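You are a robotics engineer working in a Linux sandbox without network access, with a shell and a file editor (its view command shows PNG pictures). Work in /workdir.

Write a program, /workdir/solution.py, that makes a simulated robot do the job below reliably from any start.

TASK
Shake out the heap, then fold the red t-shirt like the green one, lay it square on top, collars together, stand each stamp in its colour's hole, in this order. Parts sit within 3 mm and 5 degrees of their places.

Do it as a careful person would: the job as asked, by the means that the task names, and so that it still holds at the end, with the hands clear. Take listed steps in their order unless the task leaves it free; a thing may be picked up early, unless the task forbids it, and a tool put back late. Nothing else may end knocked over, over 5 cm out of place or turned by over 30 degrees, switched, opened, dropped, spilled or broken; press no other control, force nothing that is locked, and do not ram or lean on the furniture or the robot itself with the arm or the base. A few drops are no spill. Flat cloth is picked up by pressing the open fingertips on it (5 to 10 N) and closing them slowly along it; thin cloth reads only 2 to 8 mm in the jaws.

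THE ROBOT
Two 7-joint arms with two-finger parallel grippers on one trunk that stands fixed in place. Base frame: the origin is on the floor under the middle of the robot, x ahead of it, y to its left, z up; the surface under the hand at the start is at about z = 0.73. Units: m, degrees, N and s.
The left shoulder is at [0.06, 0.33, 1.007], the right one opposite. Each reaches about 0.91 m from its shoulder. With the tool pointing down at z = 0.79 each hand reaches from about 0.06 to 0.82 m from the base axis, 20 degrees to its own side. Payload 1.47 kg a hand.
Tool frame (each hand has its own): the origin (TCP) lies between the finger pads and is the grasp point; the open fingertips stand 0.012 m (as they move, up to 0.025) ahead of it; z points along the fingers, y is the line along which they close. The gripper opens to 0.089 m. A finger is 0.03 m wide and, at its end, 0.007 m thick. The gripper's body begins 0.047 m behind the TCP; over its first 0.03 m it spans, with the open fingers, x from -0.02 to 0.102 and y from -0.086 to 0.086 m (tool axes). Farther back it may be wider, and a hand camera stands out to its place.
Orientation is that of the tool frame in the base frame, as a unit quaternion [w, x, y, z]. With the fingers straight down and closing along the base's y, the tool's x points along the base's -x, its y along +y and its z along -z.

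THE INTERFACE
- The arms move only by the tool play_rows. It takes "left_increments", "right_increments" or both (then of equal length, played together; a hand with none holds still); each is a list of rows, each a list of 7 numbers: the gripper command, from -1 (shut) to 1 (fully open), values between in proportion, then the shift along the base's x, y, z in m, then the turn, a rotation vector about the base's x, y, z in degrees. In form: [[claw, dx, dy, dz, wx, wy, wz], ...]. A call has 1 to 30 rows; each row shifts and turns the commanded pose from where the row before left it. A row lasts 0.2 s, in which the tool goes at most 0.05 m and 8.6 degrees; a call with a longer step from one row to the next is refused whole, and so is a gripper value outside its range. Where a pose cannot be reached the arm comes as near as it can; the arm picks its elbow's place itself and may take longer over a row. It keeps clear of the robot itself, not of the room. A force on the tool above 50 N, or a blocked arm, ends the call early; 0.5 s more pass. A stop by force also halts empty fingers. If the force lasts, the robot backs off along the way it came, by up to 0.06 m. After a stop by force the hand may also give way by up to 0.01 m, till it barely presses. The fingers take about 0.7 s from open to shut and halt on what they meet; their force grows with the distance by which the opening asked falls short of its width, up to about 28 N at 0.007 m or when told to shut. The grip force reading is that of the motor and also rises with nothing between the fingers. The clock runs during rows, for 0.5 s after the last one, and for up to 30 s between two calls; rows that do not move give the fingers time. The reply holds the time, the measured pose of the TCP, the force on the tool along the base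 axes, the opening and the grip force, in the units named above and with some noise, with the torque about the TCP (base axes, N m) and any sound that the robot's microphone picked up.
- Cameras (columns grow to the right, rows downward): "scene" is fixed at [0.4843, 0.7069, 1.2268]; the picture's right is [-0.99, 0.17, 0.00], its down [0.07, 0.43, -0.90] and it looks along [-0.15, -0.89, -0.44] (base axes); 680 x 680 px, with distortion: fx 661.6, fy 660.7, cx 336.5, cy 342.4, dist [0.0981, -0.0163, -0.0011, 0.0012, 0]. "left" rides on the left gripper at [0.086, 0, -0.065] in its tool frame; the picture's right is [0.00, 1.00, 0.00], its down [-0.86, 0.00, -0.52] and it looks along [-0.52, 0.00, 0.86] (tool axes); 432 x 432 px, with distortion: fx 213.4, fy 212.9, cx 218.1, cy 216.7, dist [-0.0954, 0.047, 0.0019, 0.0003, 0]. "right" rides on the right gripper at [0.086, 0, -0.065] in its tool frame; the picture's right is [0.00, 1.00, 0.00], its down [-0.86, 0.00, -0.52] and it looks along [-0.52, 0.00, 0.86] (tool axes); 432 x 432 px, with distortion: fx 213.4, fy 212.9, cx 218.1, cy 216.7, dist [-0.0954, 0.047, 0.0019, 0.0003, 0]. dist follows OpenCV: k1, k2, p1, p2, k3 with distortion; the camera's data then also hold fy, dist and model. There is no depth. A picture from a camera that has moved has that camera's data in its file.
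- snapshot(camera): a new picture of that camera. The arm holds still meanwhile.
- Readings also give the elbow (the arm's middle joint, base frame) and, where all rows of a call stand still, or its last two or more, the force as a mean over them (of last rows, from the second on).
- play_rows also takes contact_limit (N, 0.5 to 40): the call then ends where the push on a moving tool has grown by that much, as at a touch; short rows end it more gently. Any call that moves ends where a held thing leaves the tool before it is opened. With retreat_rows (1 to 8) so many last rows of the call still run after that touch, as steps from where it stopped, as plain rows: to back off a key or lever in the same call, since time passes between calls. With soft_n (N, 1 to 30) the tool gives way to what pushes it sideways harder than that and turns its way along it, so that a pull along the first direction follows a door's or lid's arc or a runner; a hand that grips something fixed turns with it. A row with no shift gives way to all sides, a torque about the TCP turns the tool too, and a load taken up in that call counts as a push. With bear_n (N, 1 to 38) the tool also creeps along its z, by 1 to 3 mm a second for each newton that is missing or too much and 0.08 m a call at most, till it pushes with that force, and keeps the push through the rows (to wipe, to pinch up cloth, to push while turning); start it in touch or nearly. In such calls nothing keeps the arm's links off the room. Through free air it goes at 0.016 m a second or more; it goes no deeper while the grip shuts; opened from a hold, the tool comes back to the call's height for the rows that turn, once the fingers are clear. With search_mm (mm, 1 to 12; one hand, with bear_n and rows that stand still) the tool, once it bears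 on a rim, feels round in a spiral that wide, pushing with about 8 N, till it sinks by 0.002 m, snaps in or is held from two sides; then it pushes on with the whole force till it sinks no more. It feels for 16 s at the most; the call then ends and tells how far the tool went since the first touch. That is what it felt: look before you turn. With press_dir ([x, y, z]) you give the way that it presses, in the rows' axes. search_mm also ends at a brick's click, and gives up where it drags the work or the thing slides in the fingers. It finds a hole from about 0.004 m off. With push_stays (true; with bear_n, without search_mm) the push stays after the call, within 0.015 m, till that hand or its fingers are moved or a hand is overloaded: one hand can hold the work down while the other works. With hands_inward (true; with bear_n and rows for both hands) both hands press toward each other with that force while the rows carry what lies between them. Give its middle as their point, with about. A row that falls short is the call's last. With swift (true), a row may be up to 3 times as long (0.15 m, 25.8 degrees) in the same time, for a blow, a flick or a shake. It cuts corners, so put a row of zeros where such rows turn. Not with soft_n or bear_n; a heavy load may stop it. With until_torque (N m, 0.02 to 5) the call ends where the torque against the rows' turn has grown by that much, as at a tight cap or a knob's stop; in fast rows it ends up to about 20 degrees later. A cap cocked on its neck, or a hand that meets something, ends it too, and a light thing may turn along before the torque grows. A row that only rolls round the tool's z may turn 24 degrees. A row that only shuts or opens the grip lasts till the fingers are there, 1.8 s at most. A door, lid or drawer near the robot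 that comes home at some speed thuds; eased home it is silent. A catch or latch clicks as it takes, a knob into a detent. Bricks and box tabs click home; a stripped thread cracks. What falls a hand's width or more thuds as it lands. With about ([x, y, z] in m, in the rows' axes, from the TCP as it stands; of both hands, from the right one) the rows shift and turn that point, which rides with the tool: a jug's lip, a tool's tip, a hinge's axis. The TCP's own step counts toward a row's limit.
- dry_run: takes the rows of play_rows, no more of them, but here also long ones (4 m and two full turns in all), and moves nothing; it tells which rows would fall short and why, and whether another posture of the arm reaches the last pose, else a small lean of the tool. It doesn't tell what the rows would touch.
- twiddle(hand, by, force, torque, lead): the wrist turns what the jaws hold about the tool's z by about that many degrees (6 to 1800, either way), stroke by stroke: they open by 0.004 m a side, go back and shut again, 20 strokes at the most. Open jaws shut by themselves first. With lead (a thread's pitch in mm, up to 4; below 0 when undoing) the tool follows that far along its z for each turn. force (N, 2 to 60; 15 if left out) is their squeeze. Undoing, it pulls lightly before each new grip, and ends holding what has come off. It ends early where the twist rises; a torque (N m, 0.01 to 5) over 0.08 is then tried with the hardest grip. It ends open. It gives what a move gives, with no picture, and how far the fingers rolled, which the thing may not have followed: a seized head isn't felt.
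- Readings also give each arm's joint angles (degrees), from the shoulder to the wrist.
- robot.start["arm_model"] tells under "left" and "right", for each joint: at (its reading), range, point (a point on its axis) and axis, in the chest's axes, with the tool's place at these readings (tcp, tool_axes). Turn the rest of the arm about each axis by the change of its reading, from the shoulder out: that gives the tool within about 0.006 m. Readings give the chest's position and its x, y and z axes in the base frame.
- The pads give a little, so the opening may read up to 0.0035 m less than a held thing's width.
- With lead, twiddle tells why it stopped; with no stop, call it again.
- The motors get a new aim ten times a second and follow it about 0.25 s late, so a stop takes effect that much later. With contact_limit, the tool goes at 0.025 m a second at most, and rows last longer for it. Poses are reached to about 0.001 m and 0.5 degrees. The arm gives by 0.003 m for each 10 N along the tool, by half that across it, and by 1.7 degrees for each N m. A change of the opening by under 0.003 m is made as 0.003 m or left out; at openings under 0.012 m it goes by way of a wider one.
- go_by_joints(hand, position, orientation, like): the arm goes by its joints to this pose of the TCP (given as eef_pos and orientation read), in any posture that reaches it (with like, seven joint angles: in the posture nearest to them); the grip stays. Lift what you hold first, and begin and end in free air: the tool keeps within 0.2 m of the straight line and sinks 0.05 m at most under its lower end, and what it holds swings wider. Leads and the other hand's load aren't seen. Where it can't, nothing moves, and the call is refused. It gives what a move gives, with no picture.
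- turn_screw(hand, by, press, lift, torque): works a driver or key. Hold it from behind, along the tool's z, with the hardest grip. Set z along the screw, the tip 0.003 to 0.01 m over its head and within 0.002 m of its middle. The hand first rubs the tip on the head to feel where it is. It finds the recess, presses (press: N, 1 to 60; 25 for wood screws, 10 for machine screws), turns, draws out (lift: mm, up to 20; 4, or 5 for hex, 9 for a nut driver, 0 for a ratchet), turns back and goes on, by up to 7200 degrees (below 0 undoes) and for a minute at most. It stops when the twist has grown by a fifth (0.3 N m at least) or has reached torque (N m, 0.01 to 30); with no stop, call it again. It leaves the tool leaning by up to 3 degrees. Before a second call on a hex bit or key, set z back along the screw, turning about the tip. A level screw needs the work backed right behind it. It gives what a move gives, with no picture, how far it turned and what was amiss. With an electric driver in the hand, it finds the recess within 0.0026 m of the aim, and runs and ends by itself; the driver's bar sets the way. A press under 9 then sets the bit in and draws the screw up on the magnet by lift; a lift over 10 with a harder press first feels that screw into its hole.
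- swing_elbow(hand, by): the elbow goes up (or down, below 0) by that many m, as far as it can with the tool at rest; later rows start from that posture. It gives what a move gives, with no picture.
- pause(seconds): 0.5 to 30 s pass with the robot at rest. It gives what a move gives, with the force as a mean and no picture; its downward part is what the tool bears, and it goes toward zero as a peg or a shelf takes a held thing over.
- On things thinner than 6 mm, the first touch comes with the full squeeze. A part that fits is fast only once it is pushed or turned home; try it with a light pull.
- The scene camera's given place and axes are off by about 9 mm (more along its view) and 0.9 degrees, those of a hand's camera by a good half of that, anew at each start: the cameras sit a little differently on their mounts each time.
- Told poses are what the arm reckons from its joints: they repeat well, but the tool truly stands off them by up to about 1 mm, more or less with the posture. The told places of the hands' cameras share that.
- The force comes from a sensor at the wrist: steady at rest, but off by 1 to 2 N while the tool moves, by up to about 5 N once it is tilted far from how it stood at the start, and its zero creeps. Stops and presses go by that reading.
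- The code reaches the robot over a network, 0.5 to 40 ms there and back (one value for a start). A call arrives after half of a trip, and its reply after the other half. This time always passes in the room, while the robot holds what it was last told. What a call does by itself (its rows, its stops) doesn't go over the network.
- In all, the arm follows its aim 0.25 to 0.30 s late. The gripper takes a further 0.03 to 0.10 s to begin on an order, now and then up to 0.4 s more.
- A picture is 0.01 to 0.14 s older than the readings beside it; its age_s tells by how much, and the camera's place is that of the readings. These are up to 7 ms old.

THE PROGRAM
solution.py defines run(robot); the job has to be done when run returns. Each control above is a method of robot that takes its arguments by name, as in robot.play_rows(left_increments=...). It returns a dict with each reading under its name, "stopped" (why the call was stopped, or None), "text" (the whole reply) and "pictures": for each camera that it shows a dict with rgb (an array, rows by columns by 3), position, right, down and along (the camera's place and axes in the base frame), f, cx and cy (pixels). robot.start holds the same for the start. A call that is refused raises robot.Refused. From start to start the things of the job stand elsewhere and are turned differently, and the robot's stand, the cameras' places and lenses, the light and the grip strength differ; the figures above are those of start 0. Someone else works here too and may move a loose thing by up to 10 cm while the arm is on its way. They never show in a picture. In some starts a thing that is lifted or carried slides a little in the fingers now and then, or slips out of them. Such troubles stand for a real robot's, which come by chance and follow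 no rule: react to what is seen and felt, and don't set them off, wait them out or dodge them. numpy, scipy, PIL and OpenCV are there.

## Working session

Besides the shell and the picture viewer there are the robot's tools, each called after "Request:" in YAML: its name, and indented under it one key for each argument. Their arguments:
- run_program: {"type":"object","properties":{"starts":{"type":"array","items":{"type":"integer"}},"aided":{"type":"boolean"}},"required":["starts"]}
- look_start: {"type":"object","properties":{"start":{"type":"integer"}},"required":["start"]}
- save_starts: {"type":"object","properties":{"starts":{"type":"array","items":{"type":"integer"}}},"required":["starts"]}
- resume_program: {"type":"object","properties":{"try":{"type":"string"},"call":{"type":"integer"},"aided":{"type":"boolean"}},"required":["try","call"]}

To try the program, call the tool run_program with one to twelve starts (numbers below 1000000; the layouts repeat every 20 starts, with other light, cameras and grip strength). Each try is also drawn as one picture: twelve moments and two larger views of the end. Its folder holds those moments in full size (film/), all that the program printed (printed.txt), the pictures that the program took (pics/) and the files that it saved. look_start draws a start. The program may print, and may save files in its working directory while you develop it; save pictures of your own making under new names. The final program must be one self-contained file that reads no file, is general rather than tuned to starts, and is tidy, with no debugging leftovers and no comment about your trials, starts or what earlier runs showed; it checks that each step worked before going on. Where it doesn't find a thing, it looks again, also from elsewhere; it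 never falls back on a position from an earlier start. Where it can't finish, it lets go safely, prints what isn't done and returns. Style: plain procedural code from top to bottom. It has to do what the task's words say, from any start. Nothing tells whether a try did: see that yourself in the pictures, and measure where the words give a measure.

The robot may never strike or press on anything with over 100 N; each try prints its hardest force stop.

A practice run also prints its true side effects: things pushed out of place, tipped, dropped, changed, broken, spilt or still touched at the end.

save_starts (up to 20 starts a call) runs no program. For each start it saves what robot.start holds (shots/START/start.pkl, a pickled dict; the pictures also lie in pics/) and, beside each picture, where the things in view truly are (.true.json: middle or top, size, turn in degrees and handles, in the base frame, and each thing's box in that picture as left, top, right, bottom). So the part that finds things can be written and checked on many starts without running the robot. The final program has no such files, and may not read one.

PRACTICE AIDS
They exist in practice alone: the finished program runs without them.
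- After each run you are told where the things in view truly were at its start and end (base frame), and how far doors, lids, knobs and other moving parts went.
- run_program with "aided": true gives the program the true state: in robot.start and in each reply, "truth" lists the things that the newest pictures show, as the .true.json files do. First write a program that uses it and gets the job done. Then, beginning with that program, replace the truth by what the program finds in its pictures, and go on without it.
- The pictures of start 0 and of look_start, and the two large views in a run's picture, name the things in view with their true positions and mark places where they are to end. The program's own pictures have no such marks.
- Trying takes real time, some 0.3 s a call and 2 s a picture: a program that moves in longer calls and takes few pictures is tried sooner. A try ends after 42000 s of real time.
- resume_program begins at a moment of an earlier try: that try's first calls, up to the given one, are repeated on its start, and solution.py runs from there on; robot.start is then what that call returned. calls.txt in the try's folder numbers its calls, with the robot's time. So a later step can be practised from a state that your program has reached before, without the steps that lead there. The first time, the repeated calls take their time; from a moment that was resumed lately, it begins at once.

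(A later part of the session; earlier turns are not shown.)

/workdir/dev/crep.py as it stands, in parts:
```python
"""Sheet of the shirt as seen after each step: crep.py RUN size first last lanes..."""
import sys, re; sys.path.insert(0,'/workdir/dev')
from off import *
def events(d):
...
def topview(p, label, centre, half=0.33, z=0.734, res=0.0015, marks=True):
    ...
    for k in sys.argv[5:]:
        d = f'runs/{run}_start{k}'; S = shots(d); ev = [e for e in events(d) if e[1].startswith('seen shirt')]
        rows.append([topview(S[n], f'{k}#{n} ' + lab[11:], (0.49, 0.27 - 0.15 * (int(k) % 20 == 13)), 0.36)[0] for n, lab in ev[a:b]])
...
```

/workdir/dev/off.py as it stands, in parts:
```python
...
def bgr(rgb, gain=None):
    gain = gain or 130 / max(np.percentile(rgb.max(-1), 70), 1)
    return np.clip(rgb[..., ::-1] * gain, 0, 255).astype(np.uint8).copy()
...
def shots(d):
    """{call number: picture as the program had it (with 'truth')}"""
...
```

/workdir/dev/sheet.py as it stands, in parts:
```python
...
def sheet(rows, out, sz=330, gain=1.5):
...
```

Request:
run_program:
  starts: [11,12,14,15,16,17,18,19,20,21,24,33]
  aided: true

```text
start 11: the program ran to its end; ended at 446 s after 233 calls; force stops 0; side effects: none; picture: runs/012_start11/film.png
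truly, at the start (base frame, m): red t-shirt middle [0.425, 0.143, 0.757], its own corners (two of the hem, then the upper outer ends) [[0.431, 0.135, 0.731], [0.424, 0.193, 0.731], [0.42, 0.233, 0.732], [0.434, 0.052, 0.731]], the middle of its top edge [0.477, 0.237, 0.733], 24% lying open; red peg stamp middle [0.642, -0.193, 0.758], turned -119.0 degrees; orange peg stamp middle [0.634, -0.13, 0.758], turned -114.0 degrees; yellow peg stamp middle [0.673, -0.276, 0.758], turned -63.0 degrees; green peg stamp middle [0.557, -0.136, 0.758], turned -91.0 degrees; blue peg stamp middle [0.663, -0.346, 0.758], turned -88.0 degrees; purple peg stamp middle [0.57, -0.201, 0.758], turned -114.0 degrees; folded green t-shirt middle [0.367, -0.268, 0.744], turned -91.0 degrees; gift tray middle [0.367, -0.245, 0.742], turned -90.0 degrees
truly, at the end (base frame, m): red t-shirt middle [0.476, 0.204, 0.739], its own corners (two of the hem, then the upper outer ends) [[0.536, 0.42, 0.756], [0.564, 0.41, 0.746], [0.483, 0.073, 0.754], [0.422, 0.108, 0.745]], the middle of its top edge [0.408, 0.021, 0.734], 41% lying open; red peg stamp middle [0.642, -0.193, 0.758], turned -119.0 degrees; orange peg stamp middle [0.634, -0.13, 0.758], turned -114.0 degrees; yellow peg stamp middle [0.673, -0.276, 0.758], turned -63.0 degrees; green peg stamp middle [0.557, -0.136, 0.758], turned -91.0 degrees; blue peg stamp middle [0.663, -0.346, 0.758], turned -88.0 degrees; purple peg stamp middle [0.57, -0.201, 0.758], turned -114.0 degrees; folded green t-shirt middle [0.367, -0.268, 0.744], turned -91.0 degrees; gift tray middle [0.367, -0.245, 0.742], turned -90.0 degrees
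shirt False

start 12: the program ran to its end; ended at 504 s after 269 calls; force stops 0; side effects: none; picture: runs/012_start12/film.png
truly, at the start (base frame, m): red t-shirt middle [0.43, 0.153, 0.758], its own corners (two of the hem, then the upper outer ends) [[0.484, 0.115, 0.732], [0.485, 0.207, 0.732], [0.465, 0.243, 0.731], [0.445, 0.061, 0.731]], the middle of its top edge [0.343, 0.205, 0.732], 20% lying open; red peg stamp middle [0.65, -0.224, 0.758], turned -119.0 degrees; orange peg stamp middle [0.603, -0.155, 0.758], turned -61.0 degrees; yellow peg stamp middle [0.683, -0.353, 0.758], turned -71.0 degrees; green peg stamp middle [0.547, -0.098, 0.758], turned -79.0 degrees; blue peg stamp middle [0.564, -0.372, 0.758], turned -112.0 degrees; purple peg stamp middle [0.645, -0.11, 0.758], turned -95.0 degrees; folded green t-shirt middle [0.367, -0.268, 0.744], turned -91.0 degrees; gift tray middle [0.367, -0.245, 0.742], turned -90.0 degrees
truly, at the end (base frame, m): red t-shirt middle [0.491, 0.201, 0.739], its own corners (two of the hem, then the upper outer ends) [[0.564, 0.411, 0.74], [0.564, 0.41, 0.753], [0.515, 0.088, 0.76], [0.411, 0.093, 0.746]], the middle of its top edge [0.438, 0.018, 0.732], 40% lying open; red peg stamp middle [0.65, -0.224, 0.758], turned -119.0 degrees; orange peg stamp middle [0.603, -0.155, 0.758], turned -61.0 degrees; yellow peg stamp middle [0.683, -0.353, 0.758], turned -71.0 degrees; green peg stamp middle [0.547, -0.098, 0.758], turned -79.0 degrees; blue peg stamp middle [0.564, -0.372, 0.758], turned -112.0 degrees; purple peg stamp middle [0.645, -0.11, 0.758], turned -95.0 degrees; folded green t-shirt middle [0.367, -0.268, 0.744], turned -91.0 degrees; gift tray middle [0.367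, -0.245, 0.742], turned -90.0 degrees
shirt False

start 14: the program ran to its end; ended at 439 s after 231 calls; force stops 0; side effects: none; picture: runs/012_start14/film.png
truly, at the start (base frame, m): red t-shirt middle [0.414, 0.168, 0.758], its own corners (two of the hem, then the upper outer ends) [[0.362, 0.207, 0.732], [0.357, 0.115, 0.732], [0.376, 0.079, 0.731], [0.403, 0.26, 0.731]], the middle of its top edge [0.499, 0.112, 0.732], 21% lying open; red peg stamp middle [0.622, -0.221, 0.758], turned -123.0 degrees; orange peg stamp middle [0.651, -0.126, 0.758], turned -73.0 degrees; yellow peg stamp middle [0.631, -0.357, 0.758], turned -102.0 degrees; green peg stamp middle [0.585, -0.165, 0.758], turned -91.0 degrees; blue peg stamp middle [0.581, -0.357, 0.758], turned -114.0 degrees; purple peg stamp middle [0.619, -0.273, 0.758], turned -104.0 degrees; folded green t-shirt middle [0.367, -0.268, 0.744], turned -91.0 degrees; gift tray middle [0.367, -0.245, 0.742], turned -90.0 degrees
truly, at the end (base frame, m): red t-shirt middle [0.537, 0.222, 0.735], its own corners (two of the hem, then the upper outer ends) [[0.309, 0.149, 0.732], [0.372, 0.429, 0.737], [0.707, 0.392, 0.738], [0.578, 0.043, 0.731]], the middle of its top edge [0.72, 0.164, 0.732], 92% lying open; red peg stamp middle [0.622, -0.221, 0.758], turned -123.0 degrees; orange peg stamp middle [0.651, -0.126, 0.758], turned -73.0 degrees; yellow peg stamp middle [0.631, -0.357, 0.758], turned -102.0 degrees; green peg stamp middle [0.585, -0.165, 0.758], turned -91.0 degrees; blue peg stamp middle [0.581, -0.357, 0.758], turned -114.0 degrees; purple peg stamp middle [0.619, -0.273, 0.758], turned -104.0 degrees; folded green t-shirt middle [0.367, -0.268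, 0.744], turned -91.0 degrees; gift tray middle [0.367, -0.245, 0.742], turned -90.0 degrees
shirt False

start 15: the program ran to its end; ended at 494 s after 265 calls; force stops 0; side effects: none; picture: runs/012_start15/film.png
truly, at the start (base frame, m): red t-shirt middle [0.415, 0.145, 0.757], its own corners (two of the hem, then the upper outer ends) [[0.414, 0.134, 0.731], [0.443, 0.186, 0.731], [0.463, 0.22, 0.732], [0.369, 0.065, 0.731]], the middle of its top edge [0.511, 0.191, 0.733], 24% lying open; red peg stamp middle [0.648, -0.192, 0.758], turned -68.0 degrees; orange peg stamp middle [0.576, -0.123, 0.758], turned -80.0 degrees; yellow peg stamp middle [0.612, -0.259, 0.758], turned -74.0 degrees; green peg stamp middle [0.601, -0.205, 0.758], turned -81.0 degrees; blue peg stamp middle [0.682, -0.266, 0.758], turned -51.0 degrees; purple peg stamp middle [0.651, -0.144, 0.758], turned -103.0 degrees; folded green t-shirt middle [0.367, -0.268, 0.744], turned -91.0 degrees; gift tray middle [0.367, -0.245, 0.742], turned -90.0 degrees
truly, at the end (base frame, m): red t-shirt middle [0.51, 0.196, 0.737], its own corners (two of the hem, then the upper outer ends) [[0.606, 0.4, 0.75], [0.624, 0.38, 0.742], [0.404, 0.125, 0.749], [0.515, 0.074, 0.745]], the middle of its top edge [0.413, 0.027, 0.733], 48% lying open; red peg stamp middle [0.648, -0.192, 0.758], turned -68.0 degrees; orange peg stamp middle [0.576, -0.123, 0.758], turned -80.0 degrees; yellow peg stamp middle [0.612, -0.259, 0.758], turned -74.0 degrees; green peg stamp middle [0.601, -0.205, 0.758], turned -81.0 degrees; blue peg stamp middle [0.682, -0.266, 0.758], turned -51.0 degrees; purple peg stamp middle [0.651, -0.144, 0.758], turned -103.0 degrees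; gift tray middle [0.367, -0.245, 0.742], turned -90.0 degrees; folded green t-shirt middle [0.367, -0.268, 0.744], turned -91.0 degrees
shirt False

start 16: the program ran to its end; ended at 440 s after 233 calls; force stops 0; side effects: none; picture: runs/012_start16/film.png
truly, at the start (base frame, m): red t-shirt middle [0.406, 0.164, 0.757], its own corners (two of the hem, then the upper outer ends) [[0.395, 0.162, 0.731], [0.451, 0.145, 0.731], [0.489, 0.132, 0.732], [0.318, 0.193, 0.731]], the middle of its top edge [0.47, 0.079, 0.733], 25% lying open; red peg stamp middle [0.65, -0.204, 0.758], turned -104.0 degrees; orange peg stamp middle [0.626, -0.124, 0.758], turned -82.0 degrees; yellow peg stamp middle [0.62, -0.386, 0.758], turned -102.0 degrees; green peg stamp middle [0.545, -0.171, 0.758], turned -102.0 degrees; blue peg stamp middle [0.649, -0.246, 0.758], turned -105.0 degrees; purple peg stamp middle [0.546, -0.091, 0.758], turned -64.0 degrees; folded green t-shirt middle [0.367, -0.268, 0.744], turned -91.0 degrees; gift tray middle [0.367, -0.245, 0.742], turned -90.0 degrees
truly, at the end (base frame, m): red t-shirt middle [0.492, 0.275, 0.737], its own corners (two of the hem, then the upper outer ends) [[0.263, 0.162, 0.732], [0.359, 0.443, 0.745], [0.584, 0.4, 0.731], [0.558, 0.103, 0.731]], the middle of its top edge [0.683, 0.248, 0.732], 80% lying open; red peg stamp middle [0.65, -0.204, 0.758], turned -104.0 degrees; orange peg stamp middle [0.626, -0.124, 0.758], turned -82.0 degrees; yellow peg stamp middle [0.62, -0.386, 0.758], turned -102.0 degrees; green peg stamp middle [0.545, -0.171, 0.758], turned -102.0 degrees; blue peg stamp middle [0.649, -0.246, 0.758], turned -105.0 degrees; purple peg stamp middle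 [0.546, -0.091, 0.758], turned -64.0 degrees; gift tray middle [0.367, -0.245, 0.742], turned -90.0 degrees; folded green t-shirt middle [0.367, -0.268, 0.744], turned -91.0 degrees
shirt False

start 17: the program ran to its end; ended at 481 s after 265 calls; force stops 0; side effects: none; picture: runs/012_start17/film.png
truly, at the start (base frame, m): red t-shirt middle [0.426, 0.144, 0.757], its own corners (two of the hem, then the upper outer ends) [[0.433, 0.135, 0.731], [0.421, 0.193, 0.731], [0.414, 0.232, 0.732], [0.442, 0.053, 0.731]], the middle of its top edge [0.47, 0.241, 0.733], 24% lying open; red peg stamp middle [0.604, -0.331, 0.758], turned -73.0 degrees; orange peg stamp middle [0.576, -0.109, 0.758], turned -80.0 degrees; yellow peg stamp middle [0.539, -0.425, 0.758], turned -106.0 degrees; green peg stamp middle [0.658, -0.153, 0.758], turned -85.0 degrees; blue peg stamp middle [0.65, -0.314, 0.758], turned -74.0 degrees; purple peg stamp middle [0.624, -0.099, 0.758], turned -59.0 degrees; gift tray middle [0.367, -0.245, 0.742], turned -90.0 degrees; folded green t-shirt middle [0.367, -0.268, 0.744], turned -91.0 degrees
truly, at the end (base frame, m): red t-shirt middle [0.548, 0.196, 0.748], its own corners (two of the hem, then the upper outer ends) [[0.579, 0.272, 0.747], [0.591, 0.249, 0.74], [0.5, 0.233, 0.755], [0.558, 0.347, 0.74]], the middle of its top edge [0.629, 0.17, 0.758], 24% lying open; red peg stamp middle [0.604, -0.331, 0.758], turned -73.0 degrees; orange peg stamp middle [0.576, -0.109, 0.758], turned -80.0 degrees; yellow peg stamp middle [0.539, -0.425, 0.758], turned -106.0 degrees; green peg stamp middle [0.658, -0.153, 0.758], turned -85.0 degrees; blue peg stamp middle [0.65, -0.314, 0.758], turned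 -74.0 degrees; purple peg stamp middle [0.624, -0.099, 0.758], turned -59.0 degrees; folded green t-shirt middle [0.367, -0.268, 0.744], turned -91.0 degrees; gift tray middle [0.367, -0.245, 0.742], turned -90.0 degrees
shirt None

start 18: the program ran to its end; ended at 820 s after 442 calls; force stops 0; side effects: none; picture: runs/012_start18/film.png
truly, at the start (base frame, m): red t-shirt middle [0.426, 0.15, 0.758], its own corners (two of the hem, then the upper outer ends) [[0.459, 0.093, 0.732], [0.499, 0.176, 0.732], [0.496, 0.217, 0.731], [0.401, 0.061, 0.731]], the middle of its top edge [0.369, 0.235, 0.732], 20% lying open; red peg stamp middle [0.678, -0.279, 0.758], turned -129.0 degrees; orange peg stamp middle [0.626, -0.157, 0.758], turned -128.0 degrees; yellow peg stamp middle [0.621, -0.348, 0.758], turned -96.0 degrees; green peg stamp middle [0.57, -0.12, 0.758], turned -58.0 degrees; blue peg stamp middle [0.682, -0.19, 0.758], turned -84.0 degrees; purple peg stamp middle [0.635, -0.095, 0.758], turned -75.0 degrees; folded green t-shirt middle [0.367, -0.268, 0.744], turned -91.0 degrees; gift tray middle [0.367, -0.245, 0.742], turned -90.0 degrees
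truly, at the end (base frame, m): red t-shirt middle [0.391, -0.264, 0.769], its own corners (two of the hem, then the upper outer ends) [[0.508, -0.244, 0.759], [0.505, -0.292, 0.739], [0.39, -0.339, 0.77], [0.346, -0.287, 0.78]], the middle of its top edge [0.474, -0.274, 0.766], 24% lying open; red peg stamp middle [0.48, -0.124, 0.762], turned -105.0 degrees; orange peg stamp middle [0.434, -0.125, 0.762], turned -143.0 degrees; yellow peg stamp middle [0.388, -0.125, 0.762], turned -141.0 degrees; green peg stamp middle [0.342, -0.125, 0.762], turned -88.0 degrees; blue peg stamp middle [0.295, -0.126, 0.762], turned -144.0 degrees; purple peg stamp middle [0.249, -0.126, 0.762], turned -122.0 degrees; folded green t-shirt middle [0.366, -0.266, 0.744], turned -91.0 degrees; gift tray middle [0.366, -0.243, 0.742], turned -90.0 degrees
shirt True
missing []

start 19: the program ran to its end; ended at 650 s after 346 calls; force stops 0; side effects: none; picture: runs/012_start19/film.png
truly, at the start (base frame, m): red t-shirt middle [0.432, 0.155, 0.758], its own corners (two of the hem, then the upper outer ends) [[0.492, 0.131, 0.732], [0.472, 0.22, 0.732], [0.445, 0.25, 0.731], [0.467, 0.069, 0.731]], the middle of its top edge [0.334, 0.186, 0.732], 20% lying open; red peg stamp middle [0.616, -0.171, 0.758], turned -65.0 degrees; orange peg stamp middle [0.682, -0.13, 0.758], turned -63.0 degrees; yellow peg stamp middle [0.672, -0.262, 0.758], turned -113.0 degrees; green peg stamp middle [0.605, -0.237, 0.758], turned -114.0 degrees; blue peg stamp middle [0.676, -0.333, 0.758], turned -89.0 degrees; purple peg stamp middle [0.54, -0.176, 0.758], turned -93.0 degrees; folded green t-shirt middle [0.367, -0.268, 0.744], turned -91.0 degrees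; gift tray middle [0.367, -0.245, 0.742], turned -90.0 degrees
truly, at the end (base frame, m): red t-shirt middle [0.359, -0.276, 0.769], its own corners (two of the hem, then the upper outer ends) [[0.443, -0.242, 0.762], [0.428, -0.294, 0.763], [0.369, -0.326, 0.764], [0.428, -0.323, 0.773]], the middle of its top edge [0.468, -0.289, 0.756], 27% lying open; red peg stamp middle [0.485, -0.129, 0.762], turned -65.0 degrees; orange peg stamp middle [0.437, -0.129, 0.762], turned 57.0 degrees; yellow peg stamp middle [0.393, -0.128, 0.762], turned -164.0 degrees; green peg stamp middle [0.346, -0.129, 0.762], turned -39.0 degrees; blue peg stamp middle [0.301, -0.128, 0.762], turned -166.0 degrees; purple peg stamp middle [0.255, -0.128, 0.762], turned -152.0 degrees; folded green t-shirt middle [0.369, -0.269, 0.744], turned -92.0 degrees; gift tray middle [0.369, -0.245, 0.742], turned -90.0 degrees
shirt True
missing []

start 20: the program ran to its end; ended at 611 s after 320 calls; force stops 0; side effects: none; picture: runs/012_start20/film.png
truly, at the start (base frame, m): red t-shirt middle [0.429, 0.168, 0.758], its own corners (two of the hem, then the upper outer ends) [[0.465, 0.223, 0.732], [0.373, 0.222, 0.732], [0.338, 0.201, 0.731], [0.52, 0.186, 0.731]], the middle of its top edge [0.379, 0.08, 0.732], 20% lying open; red peg stamp middle [0.68, -0.219, 0.758], turned -70.0 degrees; orange peg stamp middle [0.627, -0.098, 0.758], turned -68.0 degrees; yellow peg stamp middle [0.665, -0.285, 0.758], turned -101.0 degrees; green peg stamp middle [0.601, -0.187, 0.758], turned -107.0 degrees; blue peg stamp middle [0.586, -0.362, 0.758], turned -116.0 degrees; purple peg stamp middle [0.552, -0.259, 0.758], turned -94.0 degrees; folded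 green t-shirt middle [0.367, -0.268, 0.744], turned -91.0 degrees; gift tray middle [0.367, -0.245, 0.742], turned -90.0 degrees
truly, at the end (base frame, m): red t-shirt middle [0.388, -0.272, 0.768], its own corners (two of the hem, then the upper outer ends) [[0.504, -0.25, 0.746], [0.513, -0.329, 0.756], [0.294, -0.382, 0.736], [0.349, -0.189, 0.762]], the middle of its top edge [0.469, -0.256, 0.788], 30% lying open; red peg stamp middle [0.481, -0.129, 0.762], turned -85.0 degrees; orange peg stamp middle [0.435, -0.128, 0.762], turned -83.0 degrees; yellow peg stamp middle [0.391, -0.128, 0.762], turned -146.0 degrees; green peg stamp middle [0.345, -0.128, 0.762], turned -138.0 degrees; blue peg stamp middle [0.299, -0.129, 0.762], turned -65.0 degrees; purple peg stamp middle [0.252, -0.129, 0.762], turned -169.0 degrees; folded green t-shirt middle [0.368, -0.269, 0.744], turned -91.0 degrees; gift tray middle [0.367, -0.245, 0.742], turned -90.0 degrees
shirt True
missing []

start 21: the program ran to its end; ended at 0 s after 0 calls; force stops 0; side effects: none; picture: runs/012_start21/film.png
truly, at the start (base frame, m): red t-shirt middle [0.419, 0.15, 0.758], its own corners (two of the hem, then the upper outer ends) [[0.406, 0.085, 0.732], [0.491, 0.122, 0.732], [0.515, 0.154, 0.731], [0.341, 0.099, 0.731]], the middle of its top edge [0.431, 0.251, 0.732], 20% lying open; red peg stamp middle [0.674, -0.138, 0.758], turned -116.0 degrees; orange peg stamp middle [0.596, -0.18, 0.758], turned -115.0 degrees; yellow peg stamp middle [0.611, -0.411, 0.758], turned -53.0 degrees; green peg stamp middle [0.647, -0.181, 0.758], turned -102.0 degrees; blue peg stamp middle [0.67, -0.327, 0.758], turned -118.0 degrees; purple peg stamp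 middle [0.574, -0.279, 0.758], turned -124.0 degrees; folded green t-shirt middle [0.367, -0.268, 0.744], turned -91.0 degrees; gift tray middle [0.367, -0.245, 0.742], turned -90.0 degrees
truly, at the end (base frame, m): red t-shirt middle [0.419, 0.15, 0.758], its own corners (two of the hem, then the upper outer ends) [[0.406, 0.085, 0.732], [0.491, 0.122, 0.732], [0.515, 0.154, 0.731], [0.341, 0.099, 0.731]], the middle of its top edge [0.431, 0.251, 0.732], 20% lying open; red peg stamp middle [0.674, -0.138, 0.758], turned -116.0 degrees; orange peg stamp middle [0.596, -0.18, 0.758], turned -115.0 degrees; yellow peg stamp middle [0.611, -0.411, 0.758], turned -53.0 degrees; green peg stamp middle [0.647, -0.181, 0.758], turned -102.0 degrees; blue peg stamp middle [0.67, -0.327, 0.758], turned -118.0 degrees; purple peg stamp middle [0.574, -0.279, 0.758], turned -124.0 degrees; folded green t-shirt middle [0.367, -0.268, 0.744], turned -91.0 degrees; gift tray middle [0.367, -0.245, 0.742], turned -90.0 degrees
CRASH Traceback (most recent call last):
  File "solution.py", line 1289, in guarded
    job(robot)
    ~~~^^^^^^^
  File "solution.py", line 1338, in job
    i = LANES.index(which(robot))
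ValueError: 9 is not in list

start 24: the program ran to its end; ended at 431 s after 225 calls; force stops 0; side effects: none; picture: runs/012_start24/film.png
truly, at the start (base frame, m): red t-shirt middle [0.432, 0.164, 0.758], its own corners (two of the hem, then the upper outer ends) [[0.492, 0.191, 0.732], [0.413, 0.238, 0.732], [0.373, 0.239, 0.731], [0.519, 0.129, 0.731]], the middle of its top edge [0.343, 0.115, 0.732], 20% lying open; red peg stamp middle [0.636, -0.302, 0.758], turned -106.0 degrees; orange peg stamp middle [0.608, -0.185, 0.758], turned -75.0 degrees; yellow peg stamp middle [0.623, -0.356, 0.758], turned -76.0 degrees; green peg stamp middle [0.58, -0.127, 0.758], turned -65.0 degrees; blue peg stamp middle [0.579, -0.309, 0.758], turned -61.0 degrees; purple peg stamp middle [0.684, -0.109, 0.758], turned -106.0 degrees; folded green t-shirt middle [0.367, -0.268, 0.744], turned -91.0 degrees; gift tray middle [0.367, -0.245, 0.742], turned -90.0 degrees
truly, at the end (base frame, m): red t-shirt middle [0.477, 0.204, 0.734], its own corners (two of the hem, then the upper outer ends) [[0.378, 0.45, 0.732], [0.678, 0.381, 0.743], [0.688, 0.06, 0.737], [0.233, 0.139, 0.737]], the middle of its top edge [0.437, 0.022, 0.735], 94% lying open; red peg stamp middle [0.636, -0.302, 0.758], turned -106.0 degrees; orange peg stamp middle [0.608, -0.185, 0.758], turned -75.0 degrees; yellow peg stamp middle [0.623, -0.356, 0.758], turned -76.0 degrees; green peg stamp middle [0.58, -0.127, 0.758], turned -65.0 degrees; blue peg stamp middle [0.579, -0.309, 0.758], turned -61.0 degrees; purple peg stamp middle [0.684, -0.109, 0.758], turned -106.0 degrees; folded green t-shirt middle [0.367, -0.268, 0.744], turned -91.0 degrees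; gift tray middle [0.367, -0.245, 0.742], turned -90.0 degrees
shirt False

start 33: the program ran to its end; ended at 436 s after 225 calls; force stops 0; side effects: none; picture: runs/012_start33/film.png
truly, at the start (base frame, m): red t-shirt middle [0.437, -0.047, 0.757], its own corners (two of the hem, then the upper outer ends) [[0.448, -0.047, 0.731], [0.396, -0.02, 0.731], [0.361, -0.001, 0.732], [0.519, -0.09, 0.731]], the middle of its top edge [0.388, 0.048, 0.733], 25% lying open; red peg stamp middle [0.674, -0.532, 0.758], turned -102.0 degrees; orange peg stamp middle [0.596, -0.332, 0.758], turned -73.0 degrees; yellow peg stamp middle [0.571, -0.586, 0.758], turned -121.0 degrees; green peg stamp middle [0.661, -0.432, 0.758], turned -88.0 degrees; blue peg stamp middle [0.549, -0.486, 0.758], turned -53.0 degrees; purple peg stamp middle [0.597, -0.479, 0.758], turned -76.0 degrees; folded green t-shirt middle [0.367, -0.468, 0.744], turned -91.0 degrees; gift tray middle [0.367, -0.445, 0.742], turned -90.0 degrees
truly, at the end (base frame, m): red t-shirt middle [0.481, 0.013, 0.733], its own corners (two of the hem, then the upper outer ends) [[0.379, 0.259, 0.738], [0.656, 0.144, 0.742], [0.693, -0.143, 0.74], [0.231, -0.027, 0.731]], the middle of its top edge [0.436, -0.177, 0.732], 95% lying open; red peg stamp middle [0.674, -0.532, 0.758], turned -102.0 degrees; orange peg stamp middle [0.596, -0.332, 0.758], turned -73.0 degrees; yellow peg stamp middle [0.571, -0.586, 0.758], turned -121.0 degrees; green peg stamp middle [0.661, -0.432, 0.758], turned -88.0 degrees; blue peg stamp middle [0.549, -0.486, 0.758], turned -53.0 degrees; purple peg stamp middle [0.597, -0.479, 0.758], turned -76.0 degrees; gift tray middle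 [0.367, -0.445, 0.742], turned -90.0 degrees
shirt False
```

```bash
cd /workdir; for k in 11 12 14 15 16 17 18 19 20 24 33; do echo "== $k: $(grep '\* STEP' runs/012_start$k/log.txt | awk '{printf "%s%s ", $3, ($4=="True"?"":"("$4")")}')  real $(grep 'began\|ended' runs/012_start$k/log.txt | awk '{a[NR]=$3} END{print int(a[2]-a[1])}')"; done; python3 dev/crep.py 012 210 3 11 11 12 14 15 16 17 18 19 20 24 33
```

```text
== 11: rope rope diagonal shoulders hem side(None) side fold fold pile(False)   real 4119
== 12: rope rope diagonal shoulders side side side fold fold half(False) pile(False)   real 4167
== 14: rope rope diagonal shoulders hem side(None) side side side hem   real 3899
== 15: rope rope diagonal shoulders hem side side fold fold half(False) pile(False)   real 4063
== 16: rope rope diagonal corner rope rope diagonal corner side(None) side(None) hem   real 3889
== 17: rope rope diagonal corner side(None) shoulders hem side(None) side fold fold half pile(None)   real 4128
== 18: rope rope diagonal hem side fold fold pile   real 3730
== 19: rope rope diagonal shoulders side side fold fold half pile   real 4299
== 20: rope rope diagonal hem side(None) side fold fold pile   real 3691
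== 24: rope rope diagonal corner shoulders rope rope diagonal side   real 3877
== 33: rope rope diagonal corner rope rope diagonal corner side   real 4097
```

View /workdir/tmp/a.png

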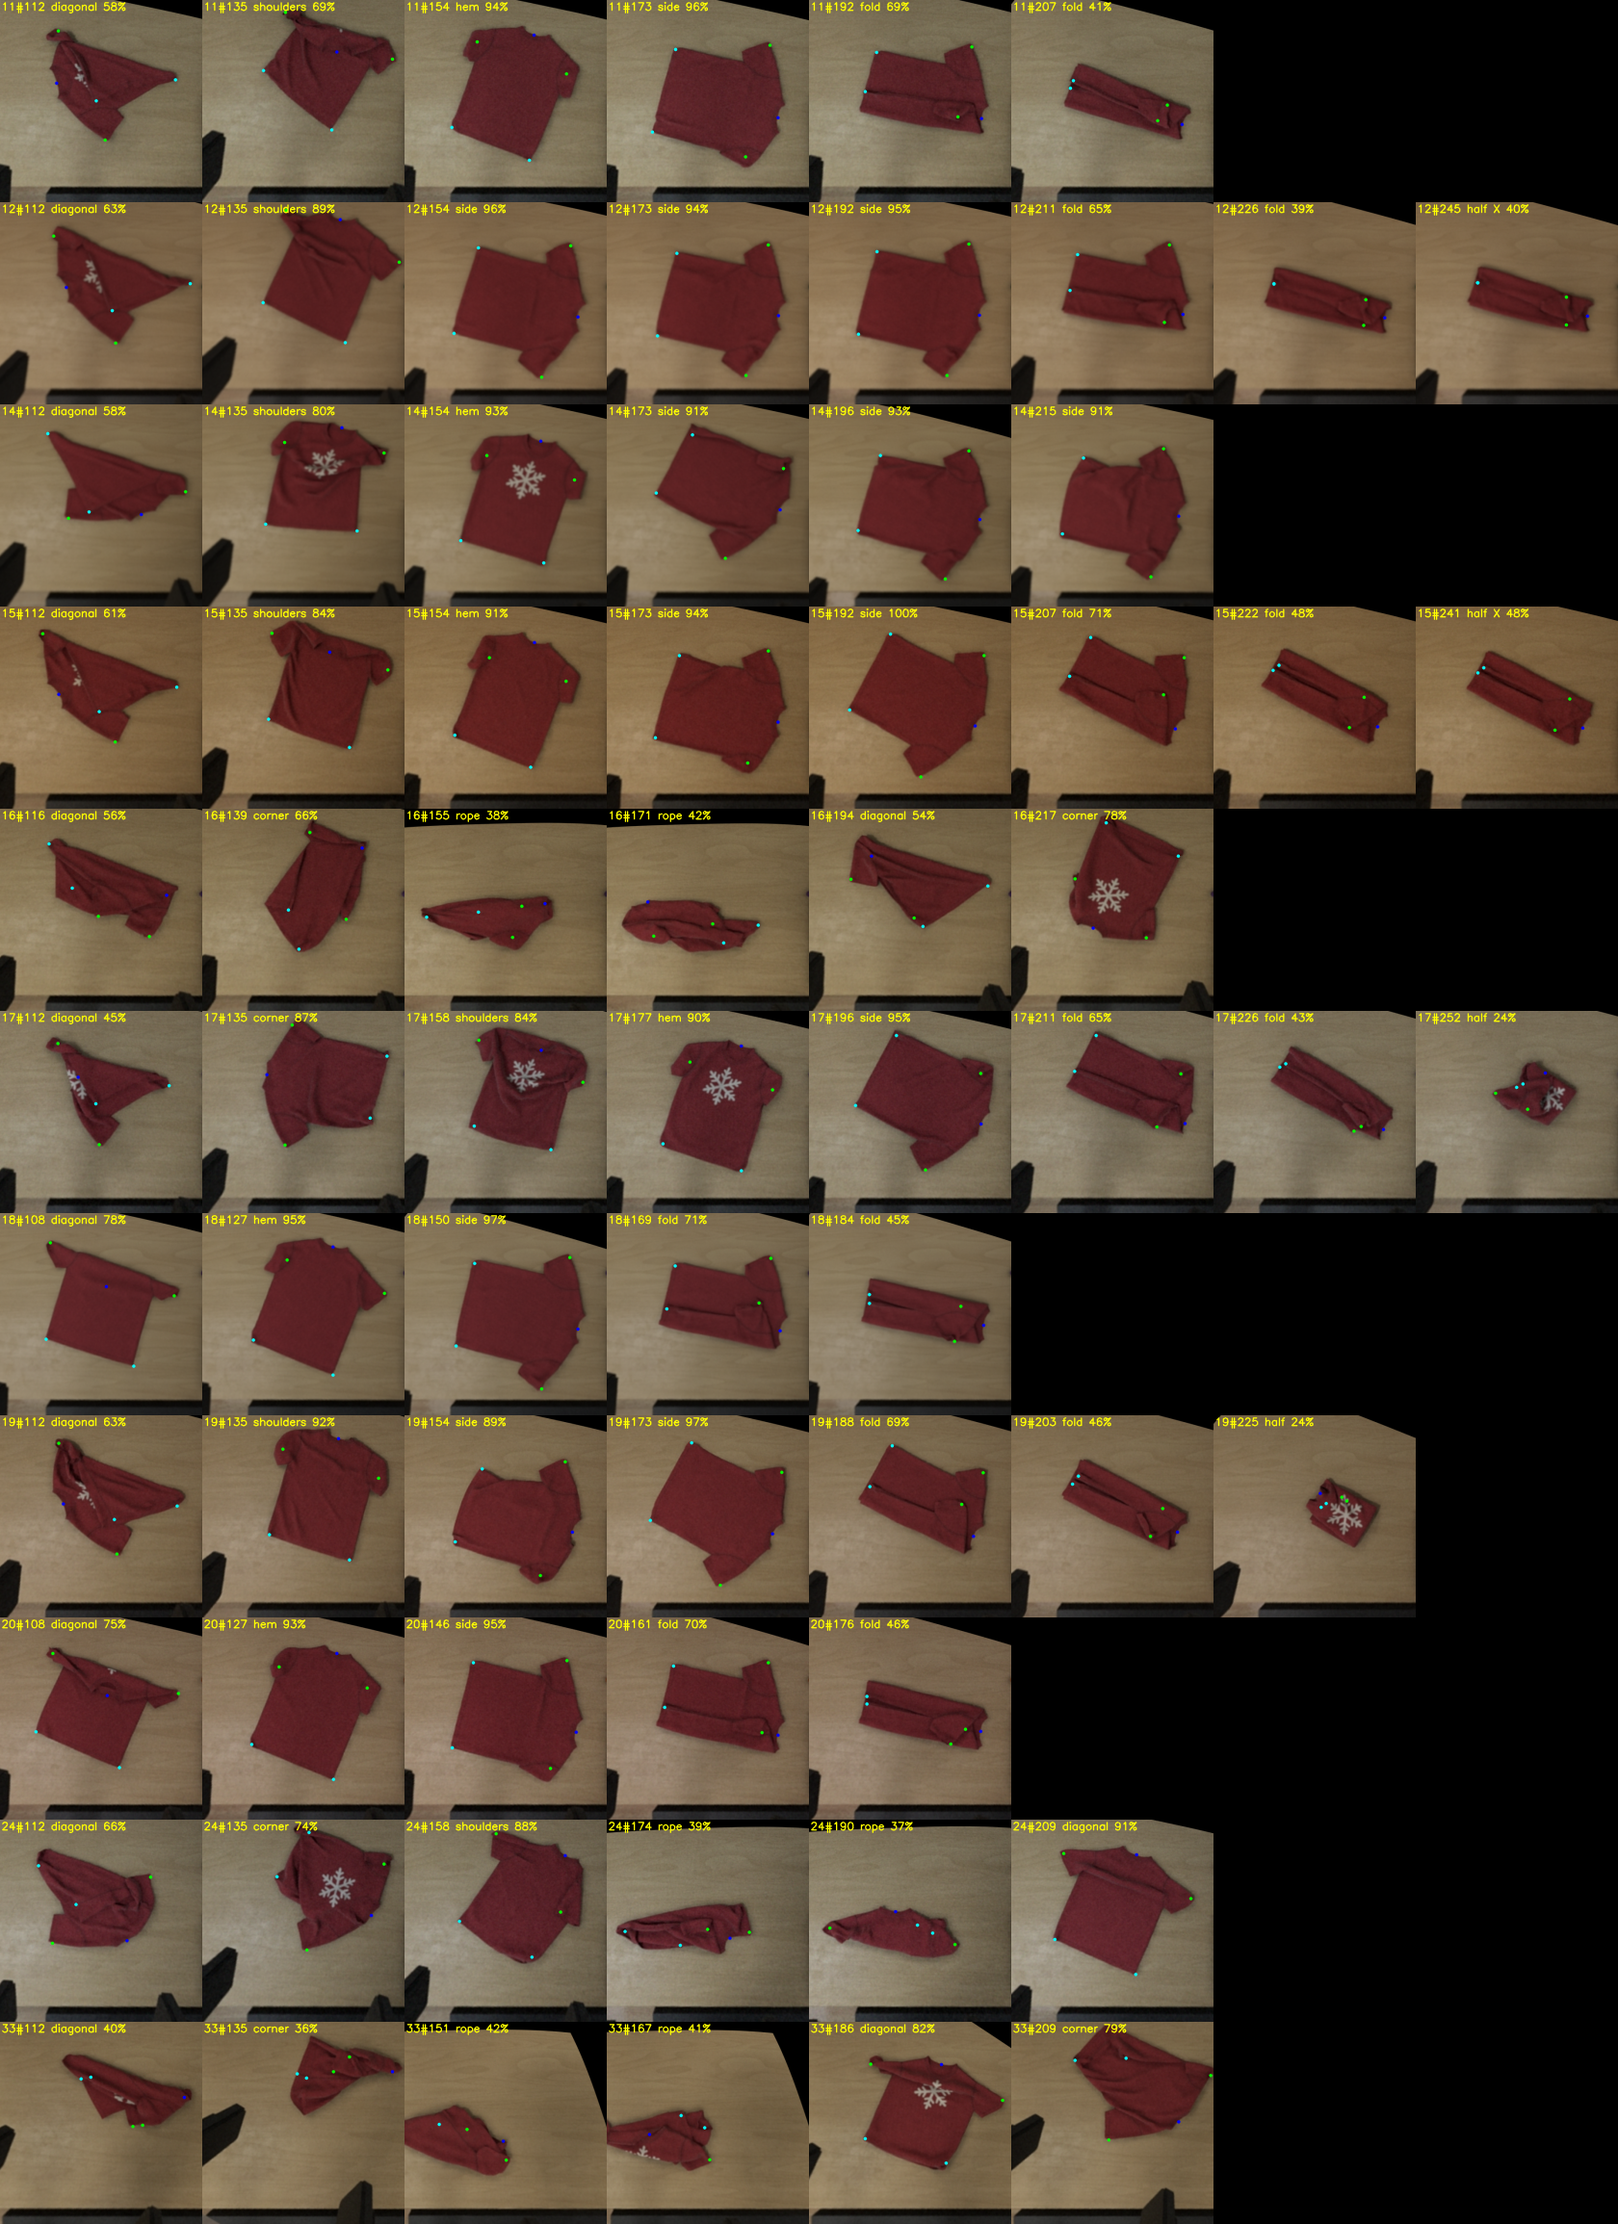

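```bash
cd /workdir && cat > tmp/c9.py <<'EOF'
"""All pictures from the last fold on: c9.py RUN size cols lanes"""
import sys; sys.path.insert(0,'/workdir/dev')
from crep import *
run=sys.argv[1]; size=int(sys.argv[2]); cols=int(sys.argv[3]); ims=[]
for k in sys.argv[4:]:
    d=f'runs/{run}_start{k}'; S=shots(d); ev=events(d)
    j=max(i for i,e in enumerate(ev) if e[1].startswith('seen shirt fold'))
    for m,lab in ev[j:]:
        if lab.startswith('seen green'): continue
        if lab.startswith('seen'):
            c=np.array(S[m]['truth']['red t-shirt']['centre'][:2]); red='seen red' in lab
            ims.append(topview(S[m],f'{k}#{m} '+lab[5:].replace('shirt ',''),c,0.17 if red else 0.26,0.766 if red else 0.74,0.0008 if red else 0.0012)[0])
        else:
            im=bgr(S[m]['rgb'])
            if 'scene' in lab: im=im[130:560,150:580].copy()
            cv2.putText(im,f'{k}#{m} '+lab[5:],(3,24),0,0.7,(0,255,255),2); ims.append(im)
sheet([ims[i:i+cols] for i in range(0,len(ims),cols)],'tmp/a.png',size)
EOF
python3 tmp/c9.py 012 380 5 18 20 19; for k in 11 12 15 17 18 19 20; do echo == $k; grep "\* P \|FOLDED\|PILE\|LAID" runs/012_start$k/log.txt | cut -c1-260 | sed 's/.*fold_hold/fold_hold/; s/fold_line.*top_closing//; s/attempts.*way//; s/, .bed.*//'; done
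```

```text
== 11
fold_hold': 0.5, '': 0, '
  * FOLDED 1 True (array([  0.5564,   0.2071, 261.9643]), array([0.3115, 0.4507]))
  * FOLDED -1 True (array([   0.4837,    0.2118, -107.5256]), array([0.159 , 0.4431]))
  * PILE (array([ 0.3659, -0.2682,  0.    ]), array([0.176, 0.214]))
  * LAID False None
== 12
fold_hold': 0.5, '': 0, '
  * FOLDED 1 True (array([  0.5698,   0.2099, 262.4054]), array([0.3087, 0.4412]))
  * FOLDED -1 True (array([   0.4958,    0.2176, -104.7435]), array([0.1455, 0.4404]))
  * PILE (array([ 0.3676, -0.2684,  0.    ]), array([0.176, 0.216]))
  * FOLDED 0 False (array([   0.4924,    0.2149, -106.6992]), array([0.1471, 0.4391]))
  * LAID False None
== 15
fold_hold': 1.0, '': 0, '
  * FOLDED 1 True (array([  0.5872,   0.1907, 242.2892]), array([0.3195, 0.4441]))
  * FOLDED -1 True (array([   0.5308,    0.2254, -118.2288]), array([0.1673, 0.4469]))
  * PILE (array([ 0.3672, -0.2688,  0.    ]), array([0.178, 0.216]))
  * FOLDED 0 False (array([  0.5231,   0.2171, 242.5109]), array([0.1679, 0.4435]))
  * LAID False None
== 17
fold_hold': 0.5, '': 45, 'attempts': 9, 'eager': 1, 'side_ends': (0.18, -0.18), 'hem_end': -0.18, 'shoulder_end': 0.21, 'wa
  * FOLDED 1 True (array([  0.5992,   0.1793, 245.4723]), array([0.2586, 0.4466]))
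  * FOLDED -1 True (array([   0.5496,    0.2004, -121.4296]), array([0.1566, 0.4416]))
  * PILE (array([  0.3641,  -0.2678, -90.    ]), array([0.214, 0.178]))
  * FOLDED 0 True (array([   0.5517,    0.2083, -124.2611]), array([0.1935, 0.2427]))
  * LAID None None
== 18
fold_hold': 1.0, '': 0, '
  * FOLDED 1 True (array([  0.562 ,   0.1951, 258.1323]), array([0.326 , 0.4406]))
  * FOLDED -1 True (array([  0.4939,   0.2123, 258.0092]), array([0.1593, 0.4406]))
  * PILE (array([ 0.3671, -0.2673,  0.    ]), array([0.178, 0.216]))
  * LAID True (array([ 0.4101, -0.2593, 90.    ]), array([0.222, 0.17 ]))
== 19
fold_hold': 1.0, '': 0, '
  * FOLDED 1 True (array([  0.5771,   0.1955, 244.7369]), array([0.3016, 0.4416]))
  * FOLDED -1 True (array([   0.5259,    0.2215, -118.1416]), array([0.1639, 0.4406]))
  * PILE (array([ 0.3683, -0.2693,  0.    ]), array([0.178, 0.216]))
  * FOLDED 0 True (array([   0.5032,    0.1821, -119.3578]), array([0.1668, 0.2282]))
  * LAID True (array([ 0.3626, -0.2718, -7.0165]), array([0.1908, 0.2334]))
== 20
fold_hold': 1.0, '': 0, '
  * FOLDED 1 True (array([  0.5643,   0.2052, 258.0849]), array([0.322 , 0.4441]))
  * FOLDED -1 True (array([  0.4971,   0.2198, 256.7595]), array([0.1632, 0.4465]))
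  * PILE (array([ 0.3665, -0.2685,  0.    ]), array([0.178, 0.216]))
  * LAID True (array([ 0.3986, -0.2748,  0.7957]), array([0.2173, 0.2425]))
```

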